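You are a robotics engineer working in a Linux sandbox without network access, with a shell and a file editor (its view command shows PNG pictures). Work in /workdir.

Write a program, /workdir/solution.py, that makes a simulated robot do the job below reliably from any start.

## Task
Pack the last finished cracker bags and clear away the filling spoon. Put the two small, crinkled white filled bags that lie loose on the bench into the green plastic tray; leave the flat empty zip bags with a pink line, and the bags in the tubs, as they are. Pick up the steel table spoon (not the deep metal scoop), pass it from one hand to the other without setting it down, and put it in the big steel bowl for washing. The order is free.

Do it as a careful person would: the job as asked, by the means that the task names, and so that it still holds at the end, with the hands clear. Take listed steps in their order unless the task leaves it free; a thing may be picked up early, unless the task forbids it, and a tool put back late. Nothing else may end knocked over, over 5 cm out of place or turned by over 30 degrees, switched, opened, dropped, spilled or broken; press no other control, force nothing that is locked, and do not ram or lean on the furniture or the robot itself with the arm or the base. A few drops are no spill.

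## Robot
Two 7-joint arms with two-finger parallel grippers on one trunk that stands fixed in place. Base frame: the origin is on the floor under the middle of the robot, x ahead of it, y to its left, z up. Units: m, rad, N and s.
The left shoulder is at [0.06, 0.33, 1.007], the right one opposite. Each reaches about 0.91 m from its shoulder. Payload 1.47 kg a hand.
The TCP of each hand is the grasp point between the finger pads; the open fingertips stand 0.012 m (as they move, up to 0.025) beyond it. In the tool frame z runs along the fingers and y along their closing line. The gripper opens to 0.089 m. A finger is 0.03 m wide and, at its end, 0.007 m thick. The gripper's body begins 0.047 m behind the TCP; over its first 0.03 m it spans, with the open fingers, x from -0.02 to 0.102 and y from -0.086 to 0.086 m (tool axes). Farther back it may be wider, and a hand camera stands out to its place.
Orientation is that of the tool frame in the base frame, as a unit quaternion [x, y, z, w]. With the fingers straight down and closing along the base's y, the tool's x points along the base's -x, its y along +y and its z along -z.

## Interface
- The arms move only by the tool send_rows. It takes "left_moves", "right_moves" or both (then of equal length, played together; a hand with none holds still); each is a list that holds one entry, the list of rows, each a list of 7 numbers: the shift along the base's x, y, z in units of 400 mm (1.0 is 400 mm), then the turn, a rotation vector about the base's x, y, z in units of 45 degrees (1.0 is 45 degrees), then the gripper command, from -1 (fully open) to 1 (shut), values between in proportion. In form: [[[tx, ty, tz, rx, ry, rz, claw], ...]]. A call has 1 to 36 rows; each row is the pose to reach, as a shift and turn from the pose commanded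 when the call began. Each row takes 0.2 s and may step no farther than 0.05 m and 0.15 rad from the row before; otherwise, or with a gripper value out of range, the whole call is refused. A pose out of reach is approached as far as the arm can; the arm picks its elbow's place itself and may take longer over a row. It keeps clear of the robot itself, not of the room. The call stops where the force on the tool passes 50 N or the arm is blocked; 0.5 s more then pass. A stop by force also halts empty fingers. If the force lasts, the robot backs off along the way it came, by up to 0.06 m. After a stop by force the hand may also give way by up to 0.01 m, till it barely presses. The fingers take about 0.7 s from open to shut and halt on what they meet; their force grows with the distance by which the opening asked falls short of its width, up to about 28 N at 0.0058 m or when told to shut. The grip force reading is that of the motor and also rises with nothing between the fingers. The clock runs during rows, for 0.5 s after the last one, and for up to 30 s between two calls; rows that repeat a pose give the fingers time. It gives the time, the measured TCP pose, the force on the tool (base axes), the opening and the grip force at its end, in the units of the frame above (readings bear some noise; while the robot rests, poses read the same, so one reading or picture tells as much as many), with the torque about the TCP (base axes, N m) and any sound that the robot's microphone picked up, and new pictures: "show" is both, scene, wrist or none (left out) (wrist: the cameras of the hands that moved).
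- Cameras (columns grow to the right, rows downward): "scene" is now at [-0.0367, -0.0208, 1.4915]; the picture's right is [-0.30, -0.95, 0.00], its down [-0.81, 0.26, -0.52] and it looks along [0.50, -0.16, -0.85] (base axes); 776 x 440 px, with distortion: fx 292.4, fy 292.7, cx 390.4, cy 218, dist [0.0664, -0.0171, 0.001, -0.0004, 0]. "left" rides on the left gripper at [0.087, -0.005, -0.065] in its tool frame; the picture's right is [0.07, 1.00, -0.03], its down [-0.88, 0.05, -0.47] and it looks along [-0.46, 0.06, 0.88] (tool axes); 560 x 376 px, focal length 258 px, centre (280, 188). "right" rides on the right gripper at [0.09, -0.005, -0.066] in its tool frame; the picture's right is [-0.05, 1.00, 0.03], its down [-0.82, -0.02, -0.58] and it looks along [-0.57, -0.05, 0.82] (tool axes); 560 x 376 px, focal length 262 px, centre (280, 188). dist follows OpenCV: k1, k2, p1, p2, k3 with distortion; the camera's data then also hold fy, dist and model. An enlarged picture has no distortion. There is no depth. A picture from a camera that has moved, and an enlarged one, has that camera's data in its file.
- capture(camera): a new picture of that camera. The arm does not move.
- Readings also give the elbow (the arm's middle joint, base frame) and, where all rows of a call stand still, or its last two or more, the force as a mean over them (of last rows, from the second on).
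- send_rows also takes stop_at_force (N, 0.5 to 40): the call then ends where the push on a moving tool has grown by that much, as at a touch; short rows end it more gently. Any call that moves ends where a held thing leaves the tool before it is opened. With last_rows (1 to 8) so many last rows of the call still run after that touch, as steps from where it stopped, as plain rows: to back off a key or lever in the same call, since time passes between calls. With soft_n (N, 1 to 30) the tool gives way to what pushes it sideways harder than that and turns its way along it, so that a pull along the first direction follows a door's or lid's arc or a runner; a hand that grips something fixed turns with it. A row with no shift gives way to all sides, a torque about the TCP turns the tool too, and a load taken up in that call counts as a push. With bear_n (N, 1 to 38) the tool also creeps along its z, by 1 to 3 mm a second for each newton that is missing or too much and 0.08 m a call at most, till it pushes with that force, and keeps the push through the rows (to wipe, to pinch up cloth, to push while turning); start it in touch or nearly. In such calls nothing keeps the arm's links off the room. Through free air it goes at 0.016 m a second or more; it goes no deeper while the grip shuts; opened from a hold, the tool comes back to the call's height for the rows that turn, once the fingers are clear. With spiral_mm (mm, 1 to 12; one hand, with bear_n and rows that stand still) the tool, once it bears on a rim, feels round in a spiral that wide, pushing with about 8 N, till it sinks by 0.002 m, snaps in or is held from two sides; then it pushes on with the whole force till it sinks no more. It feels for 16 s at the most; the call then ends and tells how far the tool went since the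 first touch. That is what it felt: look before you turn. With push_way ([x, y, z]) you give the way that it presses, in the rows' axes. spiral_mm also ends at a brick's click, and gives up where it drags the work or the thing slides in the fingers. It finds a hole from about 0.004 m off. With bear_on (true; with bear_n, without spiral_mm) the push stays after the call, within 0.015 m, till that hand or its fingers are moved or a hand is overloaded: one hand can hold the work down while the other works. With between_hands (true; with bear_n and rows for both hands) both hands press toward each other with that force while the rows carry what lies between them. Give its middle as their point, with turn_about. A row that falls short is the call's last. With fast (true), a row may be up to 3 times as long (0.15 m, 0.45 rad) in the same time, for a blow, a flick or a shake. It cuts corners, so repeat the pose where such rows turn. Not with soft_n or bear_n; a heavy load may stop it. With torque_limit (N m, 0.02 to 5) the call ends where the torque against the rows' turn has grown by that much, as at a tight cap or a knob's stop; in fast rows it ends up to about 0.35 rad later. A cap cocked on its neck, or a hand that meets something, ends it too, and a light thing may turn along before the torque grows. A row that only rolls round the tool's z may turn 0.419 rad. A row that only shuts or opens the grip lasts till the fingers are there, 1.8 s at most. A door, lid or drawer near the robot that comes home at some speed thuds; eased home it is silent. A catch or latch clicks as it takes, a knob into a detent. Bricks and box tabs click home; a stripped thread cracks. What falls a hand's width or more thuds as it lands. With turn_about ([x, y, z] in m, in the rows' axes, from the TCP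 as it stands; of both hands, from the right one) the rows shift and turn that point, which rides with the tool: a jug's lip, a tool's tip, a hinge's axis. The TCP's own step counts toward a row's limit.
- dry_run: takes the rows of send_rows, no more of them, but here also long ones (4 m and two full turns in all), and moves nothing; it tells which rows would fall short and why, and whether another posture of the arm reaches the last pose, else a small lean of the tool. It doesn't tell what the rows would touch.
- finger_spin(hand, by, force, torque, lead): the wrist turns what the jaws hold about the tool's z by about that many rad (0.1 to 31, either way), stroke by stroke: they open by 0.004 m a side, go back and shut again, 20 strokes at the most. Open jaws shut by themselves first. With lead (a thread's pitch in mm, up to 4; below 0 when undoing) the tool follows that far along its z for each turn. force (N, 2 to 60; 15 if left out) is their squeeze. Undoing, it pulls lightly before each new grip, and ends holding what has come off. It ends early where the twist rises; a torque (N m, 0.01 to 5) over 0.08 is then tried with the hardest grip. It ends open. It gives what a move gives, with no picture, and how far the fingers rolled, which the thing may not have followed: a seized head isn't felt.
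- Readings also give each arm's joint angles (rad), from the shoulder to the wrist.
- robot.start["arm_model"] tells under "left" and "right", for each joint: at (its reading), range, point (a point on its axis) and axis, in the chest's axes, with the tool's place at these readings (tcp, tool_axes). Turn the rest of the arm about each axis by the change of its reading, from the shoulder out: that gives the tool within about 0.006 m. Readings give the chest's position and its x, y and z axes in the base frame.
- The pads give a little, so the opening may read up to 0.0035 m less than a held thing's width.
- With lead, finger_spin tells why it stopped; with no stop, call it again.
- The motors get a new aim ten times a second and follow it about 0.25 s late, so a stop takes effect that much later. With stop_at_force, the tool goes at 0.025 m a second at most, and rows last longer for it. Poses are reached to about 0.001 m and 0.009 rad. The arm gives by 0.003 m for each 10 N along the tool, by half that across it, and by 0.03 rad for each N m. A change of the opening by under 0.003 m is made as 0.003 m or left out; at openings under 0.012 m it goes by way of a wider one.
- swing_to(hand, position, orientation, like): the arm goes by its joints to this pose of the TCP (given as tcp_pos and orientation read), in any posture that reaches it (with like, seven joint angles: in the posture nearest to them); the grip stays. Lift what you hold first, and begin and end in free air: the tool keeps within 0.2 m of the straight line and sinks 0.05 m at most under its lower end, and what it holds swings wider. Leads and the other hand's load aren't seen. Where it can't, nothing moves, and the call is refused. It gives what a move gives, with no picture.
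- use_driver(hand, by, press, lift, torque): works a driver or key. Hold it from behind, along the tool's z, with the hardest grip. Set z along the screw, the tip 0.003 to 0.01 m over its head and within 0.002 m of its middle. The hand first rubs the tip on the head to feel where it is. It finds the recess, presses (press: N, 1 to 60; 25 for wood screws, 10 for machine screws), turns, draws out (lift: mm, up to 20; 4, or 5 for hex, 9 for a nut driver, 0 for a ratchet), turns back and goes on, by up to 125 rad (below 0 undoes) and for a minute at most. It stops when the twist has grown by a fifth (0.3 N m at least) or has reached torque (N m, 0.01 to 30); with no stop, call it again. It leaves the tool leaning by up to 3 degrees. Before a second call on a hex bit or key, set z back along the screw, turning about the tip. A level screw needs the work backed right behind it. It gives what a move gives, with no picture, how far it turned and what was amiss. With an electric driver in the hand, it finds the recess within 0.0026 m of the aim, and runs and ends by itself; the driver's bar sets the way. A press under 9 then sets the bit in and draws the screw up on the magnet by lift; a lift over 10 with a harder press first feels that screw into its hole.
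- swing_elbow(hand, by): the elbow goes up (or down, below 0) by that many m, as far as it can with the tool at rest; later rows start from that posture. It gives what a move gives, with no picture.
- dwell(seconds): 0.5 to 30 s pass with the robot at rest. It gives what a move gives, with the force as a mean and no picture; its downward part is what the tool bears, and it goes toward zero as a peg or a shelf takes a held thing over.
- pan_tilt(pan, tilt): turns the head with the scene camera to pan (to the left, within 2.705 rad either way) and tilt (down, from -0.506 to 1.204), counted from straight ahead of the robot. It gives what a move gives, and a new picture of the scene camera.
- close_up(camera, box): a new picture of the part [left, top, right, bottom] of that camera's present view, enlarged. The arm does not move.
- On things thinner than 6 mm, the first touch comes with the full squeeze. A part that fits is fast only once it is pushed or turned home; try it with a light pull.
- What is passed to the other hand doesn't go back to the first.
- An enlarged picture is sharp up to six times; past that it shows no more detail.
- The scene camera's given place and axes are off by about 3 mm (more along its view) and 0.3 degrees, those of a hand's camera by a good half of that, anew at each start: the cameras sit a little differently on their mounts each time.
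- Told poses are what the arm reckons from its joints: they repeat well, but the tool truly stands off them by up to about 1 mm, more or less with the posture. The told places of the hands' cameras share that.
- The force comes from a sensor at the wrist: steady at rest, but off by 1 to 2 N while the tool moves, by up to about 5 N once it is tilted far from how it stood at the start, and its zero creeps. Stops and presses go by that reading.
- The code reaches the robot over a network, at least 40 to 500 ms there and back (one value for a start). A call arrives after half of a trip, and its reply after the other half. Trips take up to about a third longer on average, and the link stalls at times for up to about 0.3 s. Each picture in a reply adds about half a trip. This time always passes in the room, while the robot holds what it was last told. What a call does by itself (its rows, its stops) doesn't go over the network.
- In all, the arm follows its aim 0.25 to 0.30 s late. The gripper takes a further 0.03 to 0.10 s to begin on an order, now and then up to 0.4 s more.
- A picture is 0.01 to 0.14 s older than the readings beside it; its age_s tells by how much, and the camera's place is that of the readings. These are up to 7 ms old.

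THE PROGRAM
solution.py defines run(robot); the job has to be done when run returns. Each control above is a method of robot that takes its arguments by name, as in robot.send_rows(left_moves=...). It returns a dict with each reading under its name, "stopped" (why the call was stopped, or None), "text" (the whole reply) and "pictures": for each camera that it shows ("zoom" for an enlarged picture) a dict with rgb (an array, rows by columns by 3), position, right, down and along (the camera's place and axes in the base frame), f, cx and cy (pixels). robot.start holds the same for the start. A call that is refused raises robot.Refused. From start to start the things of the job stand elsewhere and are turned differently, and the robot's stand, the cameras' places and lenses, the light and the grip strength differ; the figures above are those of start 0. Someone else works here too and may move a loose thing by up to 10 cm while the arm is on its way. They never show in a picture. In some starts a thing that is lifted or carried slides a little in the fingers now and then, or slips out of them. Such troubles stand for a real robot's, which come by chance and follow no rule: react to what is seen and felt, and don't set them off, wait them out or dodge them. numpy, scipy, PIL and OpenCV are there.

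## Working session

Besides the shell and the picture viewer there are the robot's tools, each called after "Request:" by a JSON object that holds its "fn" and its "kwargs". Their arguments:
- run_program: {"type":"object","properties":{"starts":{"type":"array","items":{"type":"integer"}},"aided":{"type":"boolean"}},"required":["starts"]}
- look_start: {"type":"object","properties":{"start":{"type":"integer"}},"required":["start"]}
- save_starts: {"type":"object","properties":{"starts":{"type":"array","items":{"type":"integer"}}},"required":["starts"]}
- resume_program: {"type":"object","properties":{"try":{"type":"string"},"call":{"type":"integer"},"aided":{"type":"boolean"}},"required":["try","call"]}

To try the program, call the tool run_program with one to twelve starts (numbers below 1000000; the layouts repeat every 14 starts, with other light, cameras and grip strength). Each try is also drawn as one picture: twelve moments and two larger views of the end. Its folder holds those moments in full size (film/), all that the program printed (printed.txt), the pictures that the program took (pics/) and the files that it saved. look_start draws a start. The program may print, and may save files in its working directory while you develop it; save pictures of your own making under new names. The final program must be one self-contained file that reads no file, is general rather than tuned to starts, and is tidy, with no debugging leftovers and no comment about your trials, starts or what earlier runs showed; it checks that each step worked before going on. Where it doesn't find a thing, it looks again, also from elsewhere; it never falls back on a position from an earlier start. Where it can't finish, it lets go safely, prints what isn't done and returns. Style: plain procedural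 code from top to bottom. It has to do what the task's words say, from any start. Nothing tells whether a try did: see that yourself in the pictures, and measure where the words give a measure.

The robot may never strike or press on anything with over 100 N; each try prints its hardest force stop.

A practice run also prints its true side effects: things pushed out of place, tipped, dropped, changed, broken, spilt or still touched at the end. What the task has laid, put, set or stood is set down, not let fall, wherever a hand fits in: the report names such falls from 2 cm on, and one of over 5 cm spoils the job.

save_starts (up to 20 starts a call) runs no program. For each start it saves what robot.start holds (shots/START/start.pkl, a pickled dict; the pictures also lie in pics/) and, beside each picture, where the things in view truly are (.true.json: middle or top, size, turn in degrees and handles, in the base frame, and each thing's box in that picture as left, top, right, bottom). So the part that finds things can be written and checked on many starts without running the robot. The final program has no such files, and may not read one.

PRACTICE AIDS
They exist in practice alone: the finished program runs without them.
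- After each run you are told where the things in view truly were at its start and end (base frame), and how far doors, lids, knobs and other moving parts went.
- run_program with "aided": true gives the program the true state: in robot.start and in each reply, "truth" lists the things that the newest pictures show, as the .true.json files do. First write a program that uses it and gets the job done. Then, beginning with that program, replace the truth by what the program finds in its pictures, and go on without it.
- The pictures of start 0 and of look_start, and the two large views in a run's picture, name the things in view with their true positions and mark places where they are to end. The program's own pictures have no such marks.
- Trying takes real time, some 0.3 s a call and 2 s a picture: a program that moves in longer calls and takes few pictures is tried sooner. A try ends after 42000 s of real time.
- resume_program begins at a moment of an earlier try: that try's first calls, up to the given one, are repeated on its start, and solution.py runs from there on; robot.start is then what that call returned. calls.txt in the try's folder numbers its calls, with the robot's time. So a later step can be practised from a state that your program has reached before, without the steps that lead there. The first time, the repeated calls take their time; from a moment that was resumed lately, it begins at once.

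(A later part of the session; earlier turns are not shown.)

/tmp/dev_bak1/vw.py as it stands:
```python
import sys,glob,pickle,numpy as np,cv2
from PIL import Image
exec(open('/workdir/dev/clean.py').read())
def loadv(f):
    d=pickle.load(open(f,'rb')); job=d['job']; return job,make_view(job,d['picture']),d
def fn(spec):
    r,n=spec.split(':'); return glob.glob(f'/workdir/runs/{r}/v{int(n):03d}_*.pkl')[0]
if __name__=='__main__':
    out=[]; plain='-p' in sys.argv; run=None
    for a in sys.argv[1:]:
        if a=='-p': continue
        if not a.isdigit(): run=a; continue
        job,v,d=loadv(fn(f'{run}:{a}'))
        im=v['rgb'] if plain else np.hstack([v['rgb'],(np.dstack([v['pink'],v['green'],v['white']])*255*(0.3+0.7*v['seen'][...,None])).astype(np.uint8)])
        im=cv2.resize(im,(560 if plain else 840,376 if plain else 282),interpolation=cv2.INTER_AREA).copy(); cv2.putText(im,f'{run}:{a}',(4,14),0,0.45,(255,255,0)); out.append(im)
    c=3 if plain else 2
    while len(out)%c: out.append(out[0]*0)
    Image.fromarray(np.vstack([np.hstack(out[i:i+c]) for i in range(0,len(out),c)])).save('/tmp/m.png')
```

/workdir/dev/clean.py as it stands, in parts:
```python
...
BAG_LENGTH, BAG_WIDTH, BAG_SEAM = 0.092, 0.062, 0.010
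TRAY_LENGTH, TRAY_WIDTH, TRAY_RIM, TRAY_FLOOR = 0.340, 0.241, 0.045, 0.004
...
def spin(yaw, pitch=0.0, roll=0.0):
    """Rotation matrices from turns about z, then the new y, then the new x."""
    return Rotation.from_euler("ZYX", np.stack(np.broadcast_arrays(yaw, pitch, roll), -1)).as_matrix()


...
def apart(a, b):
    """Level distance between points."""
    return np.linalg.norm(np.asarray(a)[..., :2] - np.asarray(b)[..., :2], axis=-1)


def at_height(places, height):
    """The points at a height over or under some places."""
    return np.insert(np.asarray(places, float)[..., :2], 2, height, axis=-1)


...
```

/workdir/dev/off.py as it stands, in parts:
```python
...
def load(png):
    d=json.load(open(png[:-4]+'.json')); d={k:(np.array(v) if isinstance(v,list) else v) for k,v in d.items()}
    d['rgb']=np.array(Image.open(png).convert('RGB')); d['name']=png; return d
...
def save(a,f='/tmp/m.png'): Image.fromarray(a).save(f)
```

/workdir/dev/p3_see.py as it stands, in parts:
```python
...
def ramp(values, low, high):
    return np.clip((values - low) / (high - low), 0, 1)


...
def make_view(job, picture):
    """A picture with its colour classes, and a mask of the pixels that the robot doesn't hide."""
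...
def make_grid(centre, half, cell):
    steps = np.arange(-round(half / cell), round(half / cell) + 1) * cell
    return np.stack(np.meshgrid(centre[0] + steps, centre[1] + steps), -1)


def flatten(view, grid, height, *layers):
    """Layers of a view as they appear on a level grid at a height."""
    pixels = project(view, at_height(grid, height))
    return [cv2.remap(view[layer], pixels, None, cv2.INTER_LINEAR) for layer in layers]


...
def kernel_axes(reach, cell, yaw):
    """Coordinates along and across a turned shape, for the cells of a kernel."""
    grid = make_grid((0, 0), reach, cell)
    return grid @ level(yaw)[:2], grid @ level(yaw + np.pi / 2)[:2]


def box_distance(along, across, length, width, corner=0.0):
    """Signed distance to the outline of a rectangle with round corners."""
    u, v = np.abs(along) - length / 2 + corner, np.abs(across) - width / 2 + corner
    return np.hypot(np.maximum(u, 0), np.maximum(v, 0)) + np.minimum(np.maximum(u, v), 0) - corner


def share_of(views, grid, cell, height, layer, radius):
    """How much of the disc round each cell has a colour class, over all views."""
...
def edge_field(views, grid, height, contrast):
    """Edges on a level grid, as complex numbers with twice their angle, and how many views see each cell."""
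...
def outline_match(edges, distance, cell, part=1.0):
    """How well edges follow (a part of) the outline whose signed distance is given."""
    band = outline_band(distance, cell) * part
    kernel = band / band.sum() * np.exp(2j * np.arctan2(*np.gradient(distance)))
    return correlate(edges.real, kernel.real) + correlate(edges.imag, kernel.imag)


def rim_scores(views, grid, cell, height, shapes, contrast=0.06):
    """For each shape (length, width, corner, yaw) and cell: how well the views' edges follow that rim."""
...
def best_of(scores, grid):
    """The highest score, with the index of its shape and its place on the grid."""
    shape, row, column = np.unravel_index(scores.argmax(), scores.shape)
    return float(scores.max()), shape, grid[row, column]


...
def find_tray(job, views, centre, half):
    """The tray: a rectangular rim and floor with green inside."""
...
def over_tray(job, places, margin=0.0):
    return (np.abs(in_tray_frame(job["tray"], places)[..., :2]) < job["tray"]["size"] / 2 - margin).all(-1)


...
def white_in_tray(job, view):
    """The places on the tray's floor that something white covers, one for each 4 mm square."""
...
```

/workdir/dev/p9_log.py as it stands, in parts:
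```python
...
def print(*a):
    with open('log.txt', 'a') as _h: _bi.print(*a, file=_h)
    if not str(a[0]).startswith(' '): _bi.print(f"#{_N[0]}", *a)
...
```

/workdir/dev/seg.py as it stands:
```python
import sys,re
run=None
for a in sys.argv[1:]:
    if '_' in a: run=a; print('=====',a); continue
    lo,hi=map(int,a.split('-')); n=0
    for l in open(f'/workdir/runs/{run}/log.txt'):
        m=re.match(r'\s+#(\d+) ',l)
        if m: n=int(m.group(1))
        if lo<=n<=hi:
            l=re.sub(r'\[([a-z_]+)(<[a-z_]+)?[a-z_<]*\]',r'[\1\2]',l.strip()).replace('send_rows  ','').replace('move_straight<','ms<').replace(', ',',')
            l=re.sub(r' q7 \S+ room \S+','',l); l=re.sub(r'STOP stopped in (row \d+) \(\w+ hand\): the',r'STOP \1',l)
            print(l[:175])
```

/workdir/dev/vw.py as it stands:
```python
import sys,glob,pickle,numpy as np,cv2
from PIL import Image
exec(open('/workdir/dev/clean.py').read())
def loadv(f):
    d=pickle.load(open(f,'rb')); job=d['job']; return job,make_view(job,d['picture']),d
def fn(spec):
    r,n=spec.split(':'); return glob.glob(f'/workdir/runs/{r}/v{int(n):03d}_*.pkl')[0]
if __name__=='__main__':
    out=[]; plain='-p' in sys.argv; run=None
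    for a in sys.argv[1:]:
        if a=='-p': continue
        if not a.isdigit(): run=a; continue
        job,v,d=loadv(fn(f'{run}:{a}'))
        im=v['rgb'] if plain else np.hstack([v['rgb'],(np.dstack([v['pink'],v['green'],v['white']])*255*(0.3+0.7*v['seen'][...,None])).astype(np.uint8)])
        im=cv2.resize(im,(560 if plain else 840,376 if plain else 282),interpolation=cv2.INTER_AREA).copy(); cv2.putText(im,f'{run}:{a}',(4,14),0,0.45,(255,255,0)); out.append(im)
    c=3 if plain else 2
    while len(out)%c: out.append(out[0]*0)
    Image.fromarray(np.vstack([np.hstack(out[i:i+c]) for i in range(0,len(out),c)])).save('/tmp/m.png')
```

```bash
cd /workdir/dev; export OMP_NUM_THREADS=1 OPENBLAS_NUM_THREADS=1; python seg.py 020_start69 44-66; ls ../runs/020_start69/*.pkl | xargs -n1 basename | tr '\n' ' '; python vw.py -p 020_start69 25 28 30 50 53 55 38 63
```

```text
===== 020_start69
#44 t=136.8 capture right [look<aim]
find_loose (0.3s): ('bag',[([0.716,-0.0],133,0.92)])
#45 t=139.6 [travel<aim] R rows 5 p[0.7069,0.0083,0.8037] w0.084 g0.1 F[0.4,-0.4,0.1] gap 0.060
#46 t=139.6 capture right [look<aim]
find_loose (0.3s): ('bag',[([0.718,-0.0],133,0.93)])
#47 t=141.6 [ms<feel_bench] R rows 3 p[0.7103,0.009,0.7754] w0.084 g0.1 F[0.1,0.1,0.6] gap 0.061
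#48 t=145.5 [touch<feel_bench] R rows 20 p[0.7103,0.0094,0.7327] w0.084 g0.0 F[0.2,-0.1,1.0] gap 0.027 STOP row 16 force on the tool changed by as much as was asked; the comma
lowest_fingertip (0.0s): 0.7138
#49 t=146.8 [ms<feel_bench] R rows 3 p[0.7093,0.0083,0.745] w0.084 g0.0 F[0.3,-0.2,0.2] gap 0.039
#50 t=146.8 capture right [look<pick_bag]
white_in_fingers (0.0s): 1.0
#51 t=148.7 [set_grip<pick_bag] R rows 2 p[0.7093,0.0084,0.7451] w0.0403 g0.2 F[0.3,-0.1,0.3] gap 0.031
TRUTH fresh cracker bag [0.719,-0.003,0.722] yaw None tilt None
#52 t=150.7 [ms<lift] R rows 7 p[0.7092,0.0081,0.8248] w0.0399 g0.1 F[0.1,-0.4,-0.3] gap 0.060
TRUTH fresh cracker bag [0.686,0.037,0.722] yaw None tilt None
#53 t=150.7 capture right [look<still_held]
white_in_fingers (0.0s): 0.87
#54 t=154.2 [travel<look_from_above] R rows 12 p[0.878,-0.3581,0.9129] w0.0399 g0.1 F[0.4,0.5,0.4] gap 0.135
#55 t=154.2 capture right [look<look_from_above]
fit_rim (1.2s): (0.43,[0.929,-0.38],0.755)
find_tray (1.5s): {'place': [0.929,-0.38,0.714],'size': [0.34,0.241],'yaw': 2.478}
#56 t=157.7 [travel<place_bag] R rows 4 p[0.8976,-0.3051,0.8403] w0.0399 g0.1 F[0.5,0.7,0.9] gap 0.057
#57 t=159.2 [ms<place_bag] R rows 4 p[0.8969,-0.3033,0.7989] w0.0399 g0.0 F[0.0,0.4,0.3] gap 0.024
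#58 t=163.3 [touch<place_bag] R rows 17 p[0.8971,-0.3031,0.7489] w0.0399 g0.1 F[0.0,0.4,0.4] gap 0.017
#59 t=164.7 [set_grip<let_go] R rows 2 p[0.8971,-0.303,0.7488] w0.0699 g0.0 F[-0.1,0.4,0.4] gap 0.017
#60 t=167.2 [ms<lift] R rows 9 p[0.897,-0.3034,0.8492] w0.0699 g0.0 F[-0.3,0.6,0.5] gap 0.074
#61 t=168.5 [set_grip<count_packed] R rows 2 p[0.8971,-0.3034,0.8491] w0.0889 g0.0 F[-0.2,0.6,0.1] gap 0.076
#62 t=172.6 [travel<look_from_above] R rows 16 p[0.7977,-0.4284,1.0052] w0.0889 g0.1 F[-0.6,0.9,0.6] gap 0.227
#63 t=172.6 capture right [look<look_from_above]
fit_rim (1.2s): (0.51,[0.932,-0.371],0.759)
find_tray (1.5s): {'place': [0.932,-0.371,0.714],'size': [0.34,0.241],'yaw': 2.478}
count_packed (1.9s): (2,1078)
#64 t=178.0 [travel<park] R rows 14 p[0.3546,-0.5368,1.1257] w0.0889 g0.0 F[-0.3,-0.2,0.4] gap 0.124
#65 t=180.0 swing_to  [untwist<travel] right like [-0.6,-0.4,0.0,2.0,-0.0,1.6,-0.1] elbow 1.276 -> 1.2991 tcp moved [0.0003,-0.0004,-0.0002] q [-1.6,-0.6,0.7,1.9,0.4,1.6,-0.5]
#66 t=184.2 [travel<look_from_above] L rows 13 p[0.4765,0.1096,1.0369] w0.0889 g0.0 F[0.1,-0.4,-0.4] gap 0.118
v000_left.pkl v000_right.pkl v000_scene.pkl v004_right.pkl v006_right.pkl v010_left.pkl v012_left.pkl v017_right.pkl v019_right.pkl v023_right.pkl v026_right.pkl v028_right.pkl v036_right.pkl v040_left.pkl v044_right.pkl v046_right.pkl v050_right.pkl v053_right.pkl v055_right.pkl v063_right.pkl v067_left.pkl v072_right.pkl v074_right.pkl v079_right.pkl v085_left.pkl v090_right.pkl v092_right.pkl v097_right.pkl v101_right.pkl v110_left.pkl v115_left.pkl Traceback (most recent call last):
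  File "/workdir/dev/vw.py", line 13, in <module>
    job,v,d=loadv(fn(f'{run}:{a}'))
                  ~~^^^^^^^^^^^^^^
  File "/workdir/dev/vw.py", line 7, in fn
    r,n=spec.split(':'); return glob.glob(f'/workdir/runs/{r}/v{int(n):03d}_*.pkl')[0]
                                ~~~~~~~~~~~~~~~~~~~~~~~~~~~~~~~~~~~~~~~~~~~~~~~~~~~^^^
IndexError: list index out of range
```

```bash
cd /workdir/dev; export OMP_NUM_THREADS=1 OPENBLAS_NUM_THREADS=1; python vw.py -p 020_start69 23 26 28 50 53 55 36 63 46
```

```text
(no output)
```

View /tmp/m.png

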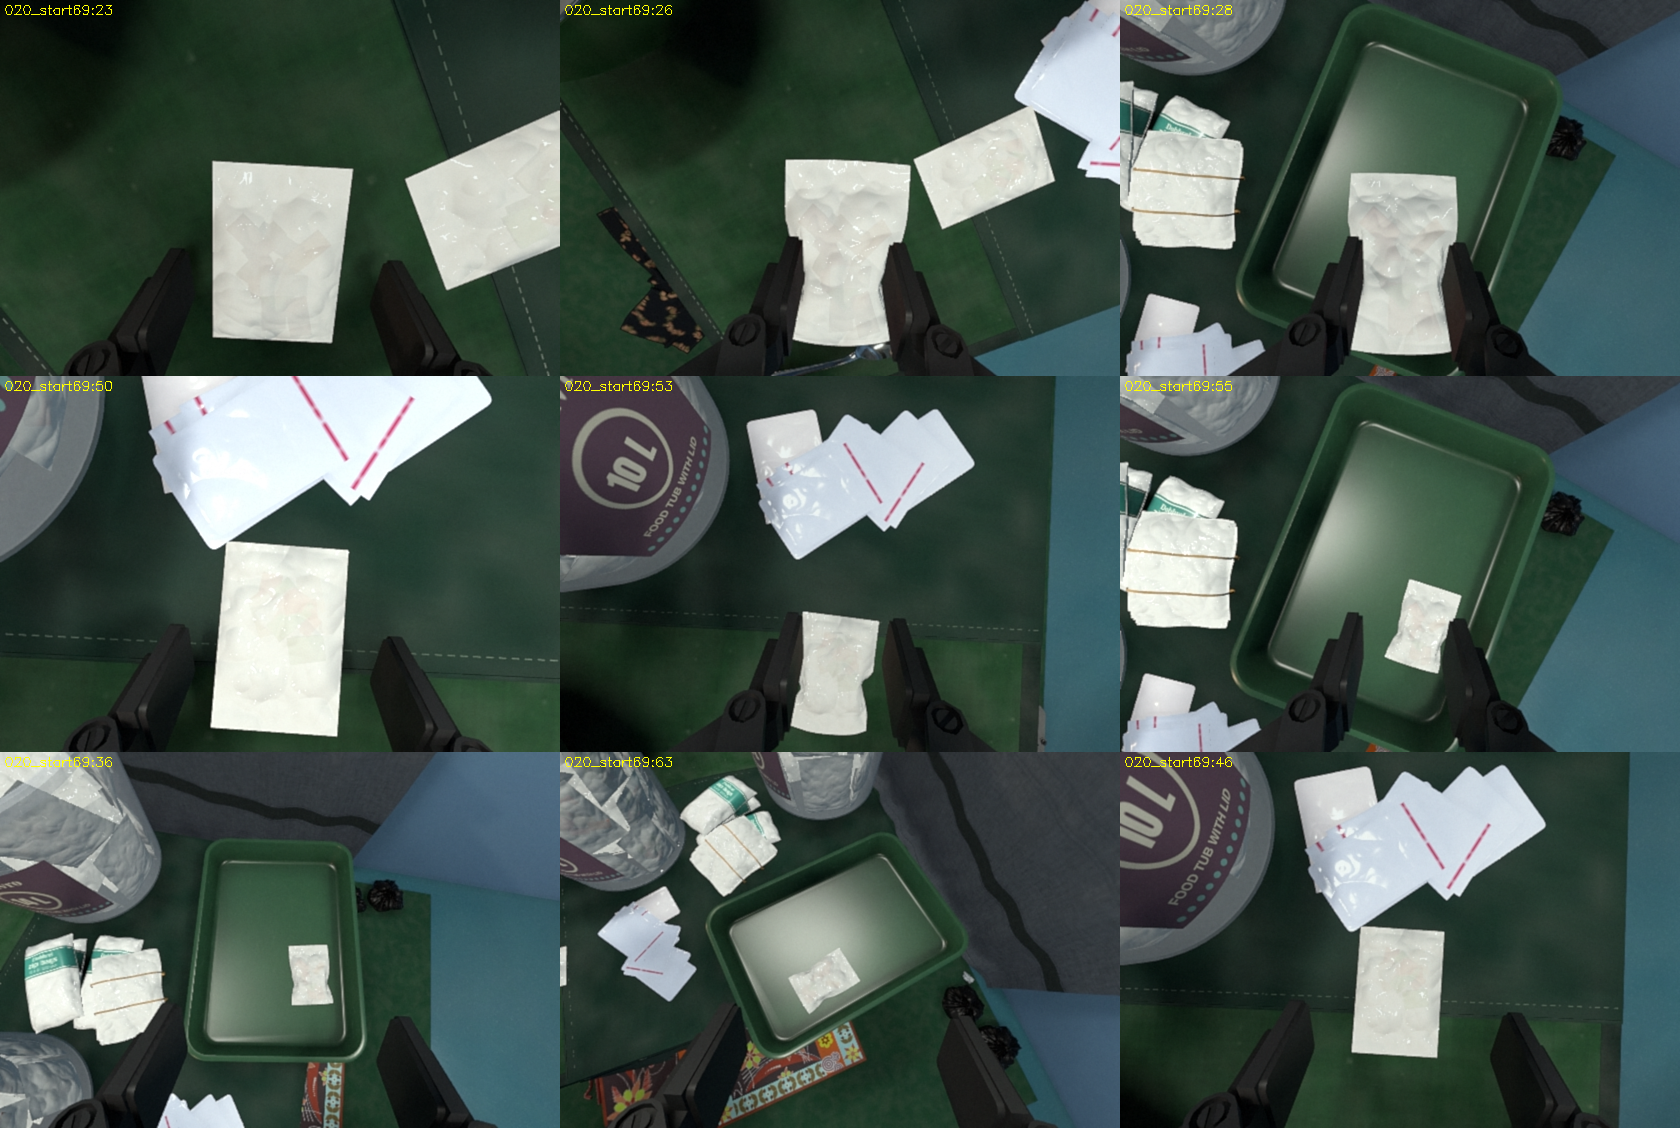

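```bash
cd /workdir/dev; export OMP_NUM_THREADS=1 OPENBLAS_NUM_THREADS=1; cat > idx.py <<'E'
import glob,pickle,json,os
idx=json.load(open('/tmp/idx.json')) if os.path.exists('/tmp/idx.json') else {}
for f in sorted(glob.glob('/workdir/runs/*/v*.pkl')):
    if f in idx: continue
    try: d=pickle.load(open(f,'rb'))
    except Exception as e: continue
    idx[f]=dict(who=d.get('who',[]),cam=d.get('cam'),lifted=d['job'].get('bags lifted'),held=d['job'].get('held',{}).get(d.get('cam')))
json.dump(idx,open('/tmp/idx.json','w'))
import collections
print(collections.Counter((tuple(w for w in v['who'] if w not in('wrapped',))[:4],v['held']) for v in idx.values()).most_common(30))
E
python idx.py
```

```text
[((('look', 'look_from_above', 'overview', 'search'), None), 277), ((('look', 'aim', 'pick_bag', 'pack_bag'), None), 267), ((('look', 'look_from_above', 'overview', 'survey'), None), 144), ((('survey', 'keep_trying', 'run', 'run'), None), 144), ((('look', 'look_from_above', 'relocate', 'count_packed'), None), 127), ((('look', 'aim', 'pick_spoon', 'clear_spoon'), None), 113), ((('look', 'still_held', 'check_held', 'pick_bag'), 'bag'), 99), ((('look', 'look_from_above', 'relocate', 'place_bag'), 'bag'), 99), ((('look', 'pick_bag', 'pack_bag', 'keep_trying'), None), 97), ((('survey', 'run', 'run', '<module>'), None), 69), ((('look', 'lay_in_bowl', 'clear_spoon', 'keep_trying'), None), 63), ((('look', 'aim', 'pick_spoon', 'fetch_spoon'), None), 55), ((('look', 'lay_in_bowl', 'clear_spoon', 'keep_trying'), 'spoon'), 39), ((('look', 'hand_over', 'clear_spoon', 'keep_trying'), None), 37), ((('look', 'bag_in_view', 'pick_bag', 'pack_bag'), None), 31), ((('look', 'look_from_above', 'relocate', 'place_bag'), None), 30), ((('look', 'look_at_neck_grip', 'pick_spoon', 'clear_spoon'), None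), 28), ((('look', 'look_at_neck_grip', 'hand_over', 'clear_spoon'), 'spoon'), 28), ((('look', 'look_at_neck_grip', 'hand_over', 'fetch_spoon'), 'spoon'), 28), ((('look', 'look_at_neck_grip', 'pick_spoon', 'fetch_spoon'), None), 26), ((('look', 'look_from_above', 'relocate', 'pick_bowl'), None), 22), ((('look', 'lay_in_bowl', 'bring_bowl_and_lay_in', 'clear_spoon'), None), 11), ((('look', 'lay_in_bowl', 'bring_bowl_and_lay_in', 'clear_spoon'), 'spoon'), 8), ((('look', 'look_from_above', 'relocate', 'clear_spoon'), None), 6), ((('survey', 'run', '<module>', '_run_code'), None), 6), ((('look', 'look_with_head', 'overview', 'search'), None), 2), ((('look', 'run', '<module>', '_run_code'), None), 2), ((('look', 'pick_bag', 'pack_bag', 'run'), None), 2), ((('look', 'bag_in_view', 'recover', 'keep_trying'), None), 1), ((('look', 'look_with_head', 'run', '<module>'), None), 1)]
```

```bash
cd /workdir/dev; export OMP_NUM_THREADS=1 OPENBLAS_NUM_THREADS=1; cat > t10a.py <<'E'
import json,pickle
from vw import *
idx=json.load(open('/tmp/idx.json'))
out=[]
for f,v in idx.items():
    if 'count_packed' not in v['who']: continue
    try:
        job,view,d=loadv(f)
        t=find_tray(job,[view],job['tray']['place'],0.36)
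    except Exception as e: print(f,repr(e)); continue
    if not t: print('no tray',f); continue
    job['tray']=t
    out.append((f,v['lifted'],job,{k:x for k,x in view.items()}))
pickle.dump([(f,n,job,{k:x for k,x in view.items() if k not in('tone','green','grey','white','pink','seen')}) for f,n,job,view in out],open('/tmp/trayviews.pkl','wb'))
print(len(out))
E
time python t10a.py
```

```text
127
real	3m22.311s
user	3m18.533s
sys	0m1.299s
```

```bash
cd /workdir/dev; export OMP_NUM_THREADS=1 OPENBLAS_NUM_THREADS=1; cat > t10b.py <<'E'
import json,pickle
from vw import *
L=pickle.load(open('/tmp/trayviews.pkl','rb'))
tiles=[];F=[]
for f,n,job,pic in L:
    view=make_view(job,pic); tray=job['tray']
    u,v=np.meshgrid(np.arange(-0.17,0.1701,0.002),np.arange(-0.12,0.1201,0.002))
    grid=(tray['place']+np.stack([u,v,0*u],-1)@spin(tray['yaw']).T)[...,:2]
    view['c']=view['rgb'].astype(np.float32)
    lay=flatten(view,grid,job['bench']+TRAY_FLOOR+BAG_SEAM,'c','white','tone','seen')
    F.append((f,n,len(white_in_tray(job,view)),*lay))
pickle.dump(F,open('/tmp/trayflat.pkl','wb'))
F.sort(key=lambda r:-r[2]/min(r[1],2))
for r in F[:40]+F[-8:]:
    im=r[3].astype(np.uint8).copy(); im=cv2.resize(im,None,fx=1.2,fy=1.2); cv2.putText(im,r[0].split('/')[3].replace('start','')+':'+r[0].split('/')[4][1:4]+f' {r[1]} {r[2]}',(2,10),0,0.38,(255,255,0)); tiles.append(im)
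Image.fromarray(np.vstack([np.hstack(tiles[i:i+8]) for i in range(0,48,8)])).save('/tmp/m.png')
E
time python t10b.py
```

```text
real	0m12.077s
user	0m11.549s
sys	0m0.272s
```

View /tmp/m.png

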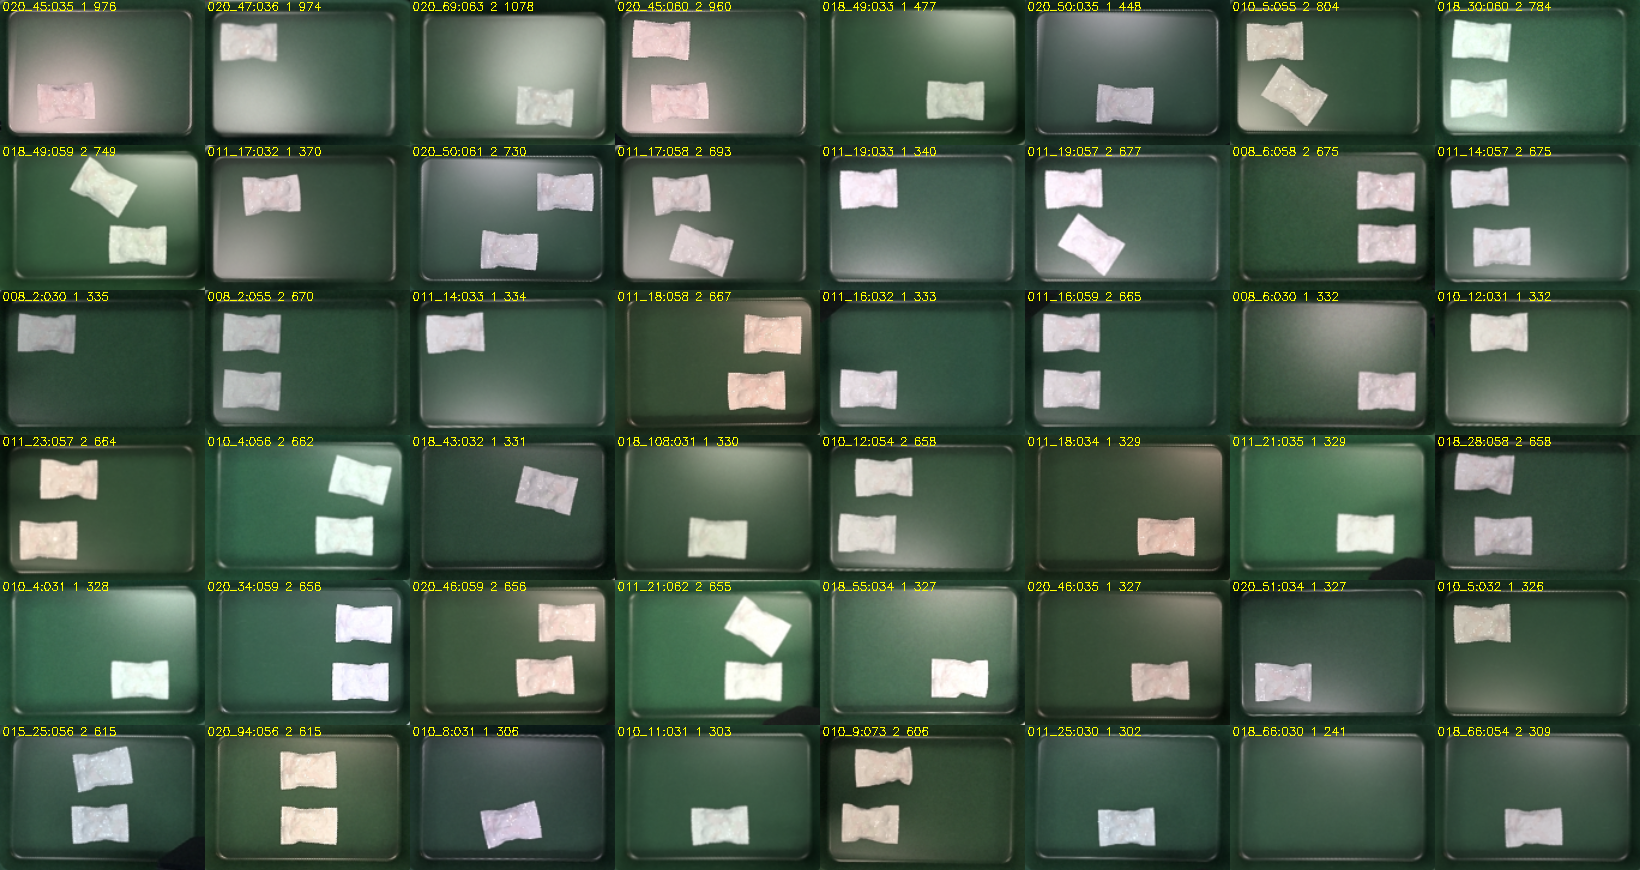

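```bash
cd /workdir/dev; export OMP_NUM_THREADS=1 OPENBLAS_NUM_THREADS=1; cat > t10c.py <<'E'
import json,pickle
from vw import *
L=pickle.load(open('/tmp/trayviews.pkl','rb'))
def closing(job,view,contrast=0.012):
    grid = make_grid(job["tray"]["place"], 0.26, 0.002)
    places, height = at_height(grid, job["bench"]), job["bench"] + TRAY_FLOOR + BAG_SEAM
    white, tone, seen = flatten(view, grid, height, "white", "tone", "seen")
    tone = tone.mean(2)
    detail = np.abs(tone - cv2.GaussianBlur(tone, (0, 0), 1.5))
    sharp = (detail > contrast) & (white*seen > 0.5) & over_tray(job, places, 0.024)
    disc = cv2.getStructuringElement(cv2.MORPH_ELLIPSE, (35, 35))
    cl = (cv2.morphologyEx(sharp.astype(np.uint8), cv2.MORPH_CLOSE, disc) > 0) & (white > 0.5)
    cl = cv2.morphologyEx(cl.astype(np.uint8), cv2.MORPH_OPEN, np.ones((9, 9))) > 0
    return sharp, cl, tone
def outline(job,view):
    grid = make_grid(job["tray"]["place"], 0.22, 0.003)
    height=job["bench"] + TRAY_FLOOR + BAG_SEAM
    shapes=[(BAG_LENGTH,0.058,0.0,y) for y in np.radians(np.arange(0,180,6))]
    s=rim_scores([view],grid,0.003,height,shapes,0.03)*over_tray(job,at_height(grid,0.),0.03)*ramp(share_of([view],grid,0.003,height,'white',0.025),0.3,0.8)
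    r=[]
    for _ in range(3):
        sc,_,p=best_of(s,grid); r.append(round(sc,2)); s*=apart(grid,p)>0.055
    return r
R=[];tiles=[]
for f,n,job,pic in L:
    view=make_view(job,pic)
    sharp,cl,tone=closing(job,view)
    name=f.split('/')[3].replace('start','')+':'+f.split('/')[4][1:4]
    R.append((name,n,round(cl.sum()/4),outline(job,view),sharp,cl,tone))
R.sort(key=lambda r:r[2])
print(' '.join(f'{r[1]}:{r[2]}{r[3]}'.replace(' ','').replace('0.','.') for r in R))
R.sort(key=lambda r:-abs(r[2]/min(r[1],2)-330))
for r in R[:24]:
    im=np.dstack([r[4]*255,r[5]*120+(np.exp(r[6])-12)*0.5,(np.exp(r[6])-12)*0.8]).clip(0,255).astype(np.uint8)[28:-28,28:-28].copy(); cv2.putText(im,f'{r[0]} {r[1]} {r[2]}',(2,10),0,0.38,(255,255,0)); tiles.append(im)
Image.fromarray(np.vstack([np.hstack(tiles[i:i+8]) for i in range(0,24,8)])).save('/tmp/m.png')
E
time python t10c.py
```

```text
1:0[.14,.06,.01] 1:327[.55,.23,.18] 1:327[.48,.13,.0] 1:328[.54,.19,.19] 1:329[.55,.01,-.0] 1:330[.53,.0,.0] 1:330[.55,.02,.0] 1:332[.55,.0,-.0] 1:333[.54,.01,.0] 1:336[.54,.08,.02] 1:336[.54,.0,.0] 1:336[.54,.02,.01] 1:337[.55,.0,.0] 1:339[.54,.03,.0] 1:339[.55,.04,.01] 1:340[.55,.0,.0] 2:340[.54,.07,.01] 1:342[.55,.0,-.0] 1:344[.54,.0,.0] 1:344[.55,.01,.0] 1:344[.55,.05,.0] 1:344[.53,.09,.01] 1:344[.52,.08,.03] 1:346[.52,.0,.0] 1:347[.53,.06,.01] 1:348[.52,.01,.0] 1:349[.54,.13,.04] 1:349[.55,.02,.01] 1:350[.54,.04,.01] 1:352[.5,.01,.0] 1:352[.52,.28,.19] 1:352[.53,.13,.02] 1:353[.54,.0,-.0] 1:354[.51,.01,.01] 1:354[.51,.04,.01] 1:354[.53,.01,.0] 1:358[.54,.19,.17] 1:359[.53,.03,.01] 1:359[.53,.12,.03] 1:362[.54,.01,.0] 1:364[.55,.16,.08] 1:368[.54,.19,.19] 1:370[.53,.28,.18] 1:376[.53,.02,.01] 1:387[.53,.17,.12] 1:411[.53,.26,.08] 1:438[.52,.25,.18] 1:440[.55,.16,.07] 1:451[.54,.07,.02] 1:453[.53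,.06,.03] 2:517[.42,.23,.18] 1:535[.47,.11,.11] 1:584[.48,.18,.07] 1:595[.53,.23,.11] 1:609[.55,.17,.12] 1:611[.55,.15,.13] 2:658[.56,.53,.01] 2:662[.52,.5,.01] 2:673[.55,.54,.04] 2:674[.55,.54,.0] 2:679[.54,.52,.01] 2:679[.55,.52,.01] 2:680[.55,.54,.01] 2:680[.55,.55,.01] 2:681[.55,.53,.01] 2:684[.54,.52,.07] 2:685[.55,.54,.01] 2:690[.55,.54,.02] 2:693[.55,.52,.01] 2:693[.54,.54,.02] 2:696[.54,.53,.02] 2:696[.55,.53,.02] 2:699[.54,.53,.01] 2:699[.54,.52,.05] 2:701[.54,.51,.03] 2:705[.53,.52,.01] 2:708[.53,.53,.01] 2:716[.52,.52,.03] 2:718[.52,.49,.06] 2:719[.52,.49,.03] 2:730[.52,.49,.01] 2:731[.53,.51,.01] 2:739[.54,.53,.02] 2:743[.54,.54,.08] 2:746[.53,.52,.02] 2:754[.53,.51,.06] 1:756[.53,.22,.19] 2:762[.54,.5,.24] 2:771[.54,.53,.04] 2:774[.55,.51,.08] 2:788[.53,.52,.12] 2:795[.55,.52,.15] 1:810[.53,.18,.18] 2:821[.55,.51,.2] 2:839[.54,.52,.1] 3:840[.54,.48,.12] 2:849[.53,.52,.11] 2:860[.55,.52,.15] 1:862[.53,.23,.16] 2:873[.52,.51,.29] 1:880[.53,.29,.17] 1:886[.54,.23,.19] 2:895[.54,.51,.27] 2:896[.54,.52,.15] 2:900[.53,.53,.1] 2:901[.55,.55,.19] 2:907[.55,.52,.21] 2:913[.51,.47,.2] 2:918[.54,.53,.14] 2:937[.54,.51,.13] 2:948[.53,.51,.13] 2:974[.52,.51,.22] 2:986[.53,.53,.25] 2:1004[.53,.52,.13] 1:1006[.53,.16,.15] 1:1008[.23,.21,.21] 2:1022[.53,.51,.17] 2:1126[.54,.51,.21] 2:1150[.53,.52,.22] 2:1184[.54,.52,.24] 2:1209[.53,.51,.23] 2:1242[.53,.5,.25] 2:1306[.54,.46,.23] 2:1314[.52,.48,.21] 1:1325[.52,.23,.17] 1:1451[.52,.19,.18] 2:1488[.54,.39,.23]
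real	0m27.938s
user	0m27.310s
sys	0m0.263s
```

View /tmp/m.png

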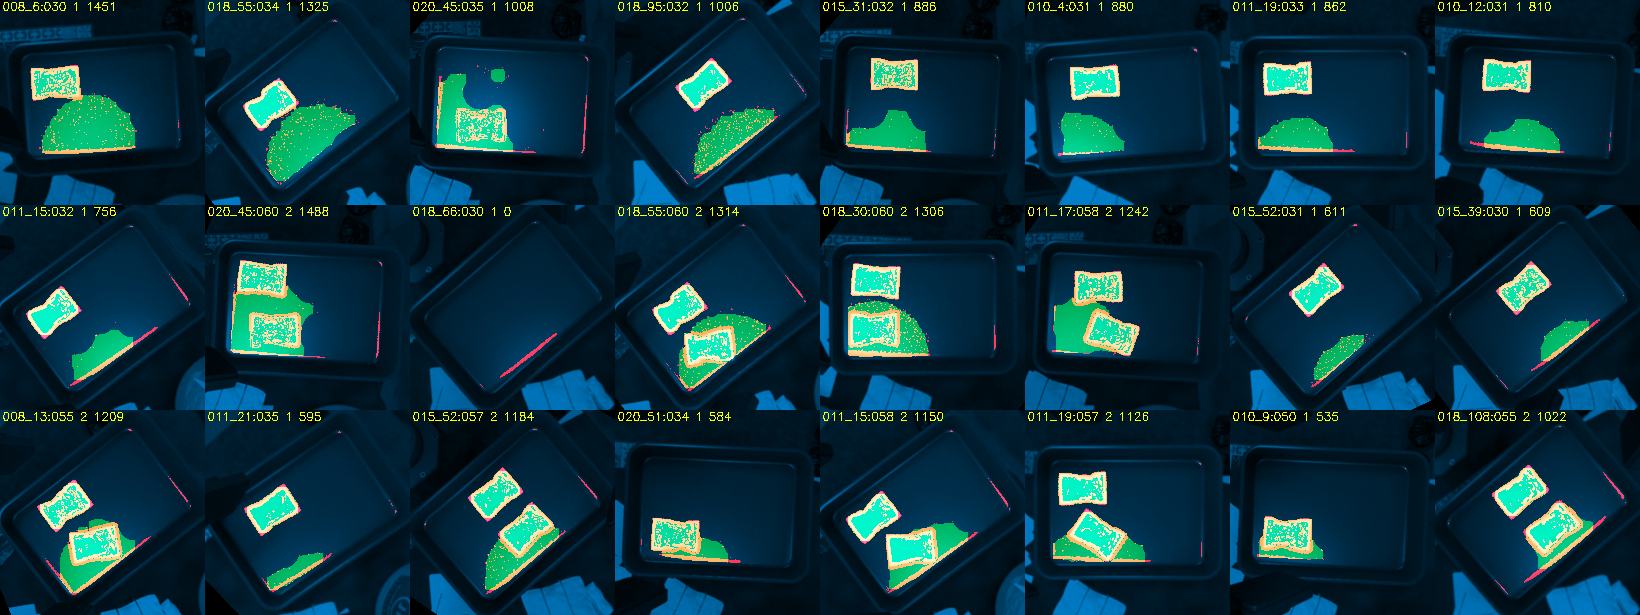

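```bash
cd /workdir/dev; export OMP_NUM_THREADS=1 OPENBLAS_NUM_THREADS=1; cat > t10d.py <<'E'
import json,pickle
from vw import *
L=pickle.load(open('/tmp/trayviews.pkl','rb'))
TRUE={'020_69:063':1,'018_66:030':0,'018_66:054':1}
def outline(job,view,sig,contrast,margin,cell):
    grid = make_grid(job["tray"]["place"], 0.21, cell)
    places=at_height(grid,0.)
    height=job["bench"] + TRAY_FLOOR + BAG_SEAM
    detail={**view,'tone':view['tone']-cv2.GaussianBlur(view['tone'],(0,0),sig)}
    edges=edge_field([detail],grid,height,contrast)[0]*over_tray(job,places,margin)
    s=np.array([outline_match(edges,box_distance(*kernel_axes(0.06,cell,y),BAG_LENGTH,BAG_WIDTH-0.004),cell) for y in np.radians(np.arange(0,180,6))])
    s*=over_tray(job,places,0.03)*ramp(share_of([view],grid,cell,height,'white',0.025),0.3,0.8)
    r=[]
    for _ in range(3):
        sc,_,p=best_of(s,grid); r.append(round(sc,2)); s*=apart(grid,p)>0.055
    return r
V=[(f.split('/')[3].replace('start','')+':'+f.split('/')[4][1:4],n,job,make_view(job,pic)) for f,n,job,pic in L]
for par in [(4,0.015,0.018,0.003),(4,0.01,0.022,0.003),(4,0.015,0.025,0.003),(3,0.01,0.025,0.003),(5,0.015,0.025,0.004),(5,0.01,0.025,0.004)]:
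    T=[];Fa=[]
    for name,n,job,view in V:
        n=TRUE.get(name,min(n,2)); r=outline(job,view,*par)
        T+=[(x,name) for x in r[:n]]; Fa+=[(r[n],name)]
    print(par,'true',sorted(T)[:5],'median',np.median([t[0] for t in T]),'\n   false',sorted(Fa)[::-1][:4])
E
time python t10d.py
```

```text
(4, 0.015, 0.018, 0.003) true [(0.41, '020_45:035'), (0.53, '020_45:060'), (0.54, '018_30:060'), (0.6, '020_69:063'), (0.62, '018_55:060')] median 0.76 
   false [(0.44, '011_17:058'), (0.44, '008_13:055'), (0.42, '020_47:036'), (0.42, '015_52:057')]
(4, 0.01, 0.022, 0.003) true [(0.45, '020_45:035'), (0.59, '018_30:060'), (0.6, '020_45:060'), (0.63, '020_69:063'), (0.64, '018_55:060')] median 0.77 
   false [(0.48, '007_0:030'), (0.47, '020_47:036'), (0.46, '015_52:057'), (0.45, '010_5:055')]
(4, 0.015, 0.025, 0.003) true [(0.41, '020_45:035'), (0.53, '020_45:060'), (0.54, '018_30:060'), (0.6, '020_69:063'), (0.62, '018_55:060')] median 0.76 
   false [(0.42, '008_13:055'), (0.38, '015_31:032'), (0.37, '015_52:057'), (0.37, '007_0:030')]
(3, 0.01, 0.025, 0.003) true [(0.4, '020_45:035'), (0.54, '020_45:060'), (0.56, '018_30:060'), (0.6, '020_69:063'), (0.65, '020_47:036')] median 0.76 
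   false [(0.42, '008_13:055'), (0.39, '015_52:057'), (0.39, '015_31:032'), (0.35, '020_69:063')]
(5, 0.015, 0.025, 0.004) true [(0.4, '020_45:035'), (0.5, '020_45:060'), (0.56, '018_30:060'), (0.56, '020_69:063'), (0.61, '011_16:059')] median 0.76 
   false [(0.47, '020_47:036'), (0.45, '015_52:057'), (0.43, '007_0:030'), (0.4, '008_13:055')]
(5, 0.01, 0.025, 0.004) true [(0.43, '020_45:035'), (0.54, '020_45:060'), (0.59, '020_69:063'), (0.62, '011_16:059'), (0.62, '018_30:060')] median 0.77 
   false [(0.53, '020_47:036'), (0.47, '015_52:057'), (0.46, '007_0:030'), (0.41, '018_49:059')]
real	1m11.135s
user	1m9.444s
sys	0m0.916s
```

```bash
cd /workdir/dev; export OMP_NUM_THREADS=1 OPENBLAS_NUM_THREADS=1; cat > t10e.py <<'E'
import json,pickle
from vw import *
L=pickle.load(open('/tmp/trayviews.pkl','rb'))
TRUE={'020_69:063':1,'018_66:030':0,'018_66:054':1}
def outline(job,view,sig,contrast,margin,mode):
    cell=0.003
    grid = make_grid(job["tray"]["place"], 0.21, cell)
    places=at_height(grid,0.)
    height=job["bench"] + TRAY_FLOOR + BAG_SEAM
    detail={**view,'tone':view['tone']-cv2.GaussianBlur(view['tone'],(0,0),sig)} if sig else view
    edges=edge_field([detail],grid,height,contrast)[0]*over_tray(job,places,margin)
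    s=[]
    for y in np.radians(np.arange(0,180,6)):
        a,c=kernel_axes(0.06,cell,y); d=box_distance(a,c,BAG_LENGTH,BAG_WIDTH-0.004); ends=np.abs(a)>BAG_LENGTH/2-0.004
        parts=[ends,~ends] if mode<2 else [ends&(a>0),ends&(a<0),~ends&(c>0),~ends&(c<0)]
        m=np.maximum([outline_match(edges,d,cell,p) for p in parts],0)
        s.append(m.min(0) if mode%2 else m.prod(0)**(1/len(m)))
    s=np.array(s)
    s*=over_tray(job,places,0.03)*ramp(share_of([view],grid,cell,height,'white',0.025),0.3,0.8)
    r=[]
    for _ in range(3):
        sc,_,p=best_of(s,grid); r.append(round(sc,2)); s*=apart(grid,p)>0.055
    return r
V=[(f.split('/')[3].replace('start','')+':'+f.split('/')[4][1:4],n,job,make_view(job,pic)) for f,n,job,pic in L]
for par in [(4,0.015,0.022,0),(4,0.015,0.022,1),(4,0.015,0.022,2),(4,0.015,0.0,2),(4,0.015,0.022,3),(4,0.01,0.022,2),(0,0.015,0.022,2),(0,0.015,0.022,1)]:
    T=[];Fa=[]
    for name,n,job,view in V:
        n=TRUE.get(name,min(n,2)); r=outline(job,view,*par)
        T+=[(x,name) for x in r[:n]]; Fa+=[(r[n],name)]
    print(par,'true',sorted(T)[:4],'median',np.median([t[0] for t in T]),'\n   false',sorted(Fa)[::-1][:3])
E
time python t10e.py
```

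```text
(4, 0.015, 0.022, 0) true [(0.4, '020_45:035'), (0.52, '020_45:060'), (0.54, '018_30:060'), (0.59, '020_69:063')] median 0.76 
   false [(0.42, '015_52:057'), (0.42, '008_13:055'), (0.42, '007_0:030')]
(4, 0.015, 0.022, 1) true [(0.37, '020_45:035'), (0.43, '020_45:060'), (0.45, '020_69:063'), (0.5, '018_30:060')] median 0.73 
   false [(0.42, '007_0:030'), (0.39, '020_47:036'), (0.38, '015_31:032')]
(4, 0.015, 0.022, 2) true [(0.31, '020_45:035'), (0.5, '020_45:060'), (0.52, '018_30:060'), (0.56, '020_69:063')] median 0.76 
   false [(0.33, '011_17:058'), (0.15, '007_0:030'), (0.14, '010_4:031')]
(4, 0.015, 0.0, 2) true [(0.31, '020_45:035'), (0.5, '020_45:060'), (0.52, '018_30:060'), (0.56, '020_69:063')] median 0.76 
   false [(0.35, '011_17:058'), (0.27, '011_19:057'), (0.23, '010_5:055')]
(4, 0.015, 0.022, 3) true [(0.19, '020_45:035'), (0.3, '020_69:063'), (0.34, '020_45:060'), (0.41, '018_30:060')] median 0.68 
   false [(0.23, '011_17:058'), (0.08, '020_45:060'), (0.07, '018_55:060')]
(4, 0.01, 0.022, 2) true [(0.39, '020_45:035'), (0.57, '020_45:060'), (0.58, '018_30:060'), (0.6, '020_69:063')] median 0.77 
   false [(0.4, '011_17:058'), (0.21, '007_0:030'), (0.2, '010_4:031')]
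(0, 0.015, 0.022, 2) true [(0.52, '020_45:035'), (0.76, '020_45:060'), (0.76, '020_69:063'), (0.77, '018_28:058')] median 0.92 
   false [(0.4, '010_12:054'), (0.38, '015_52:057'), (0.35, '018_30:060')]
(0, 0.015, 0.022, 1) true [(0.43, '020_45:035'), (0.68, '020_69:063'), (0.7, '020_45:060'), (0.76, '018_28:058')] median 0.91 
   false [(0.41, '018_30:060'), (0.39, '015_52:057'), (0.36, '010_12:054')]
real	4m29.392s
user	4m22.992s
sys	0m1.034s
```

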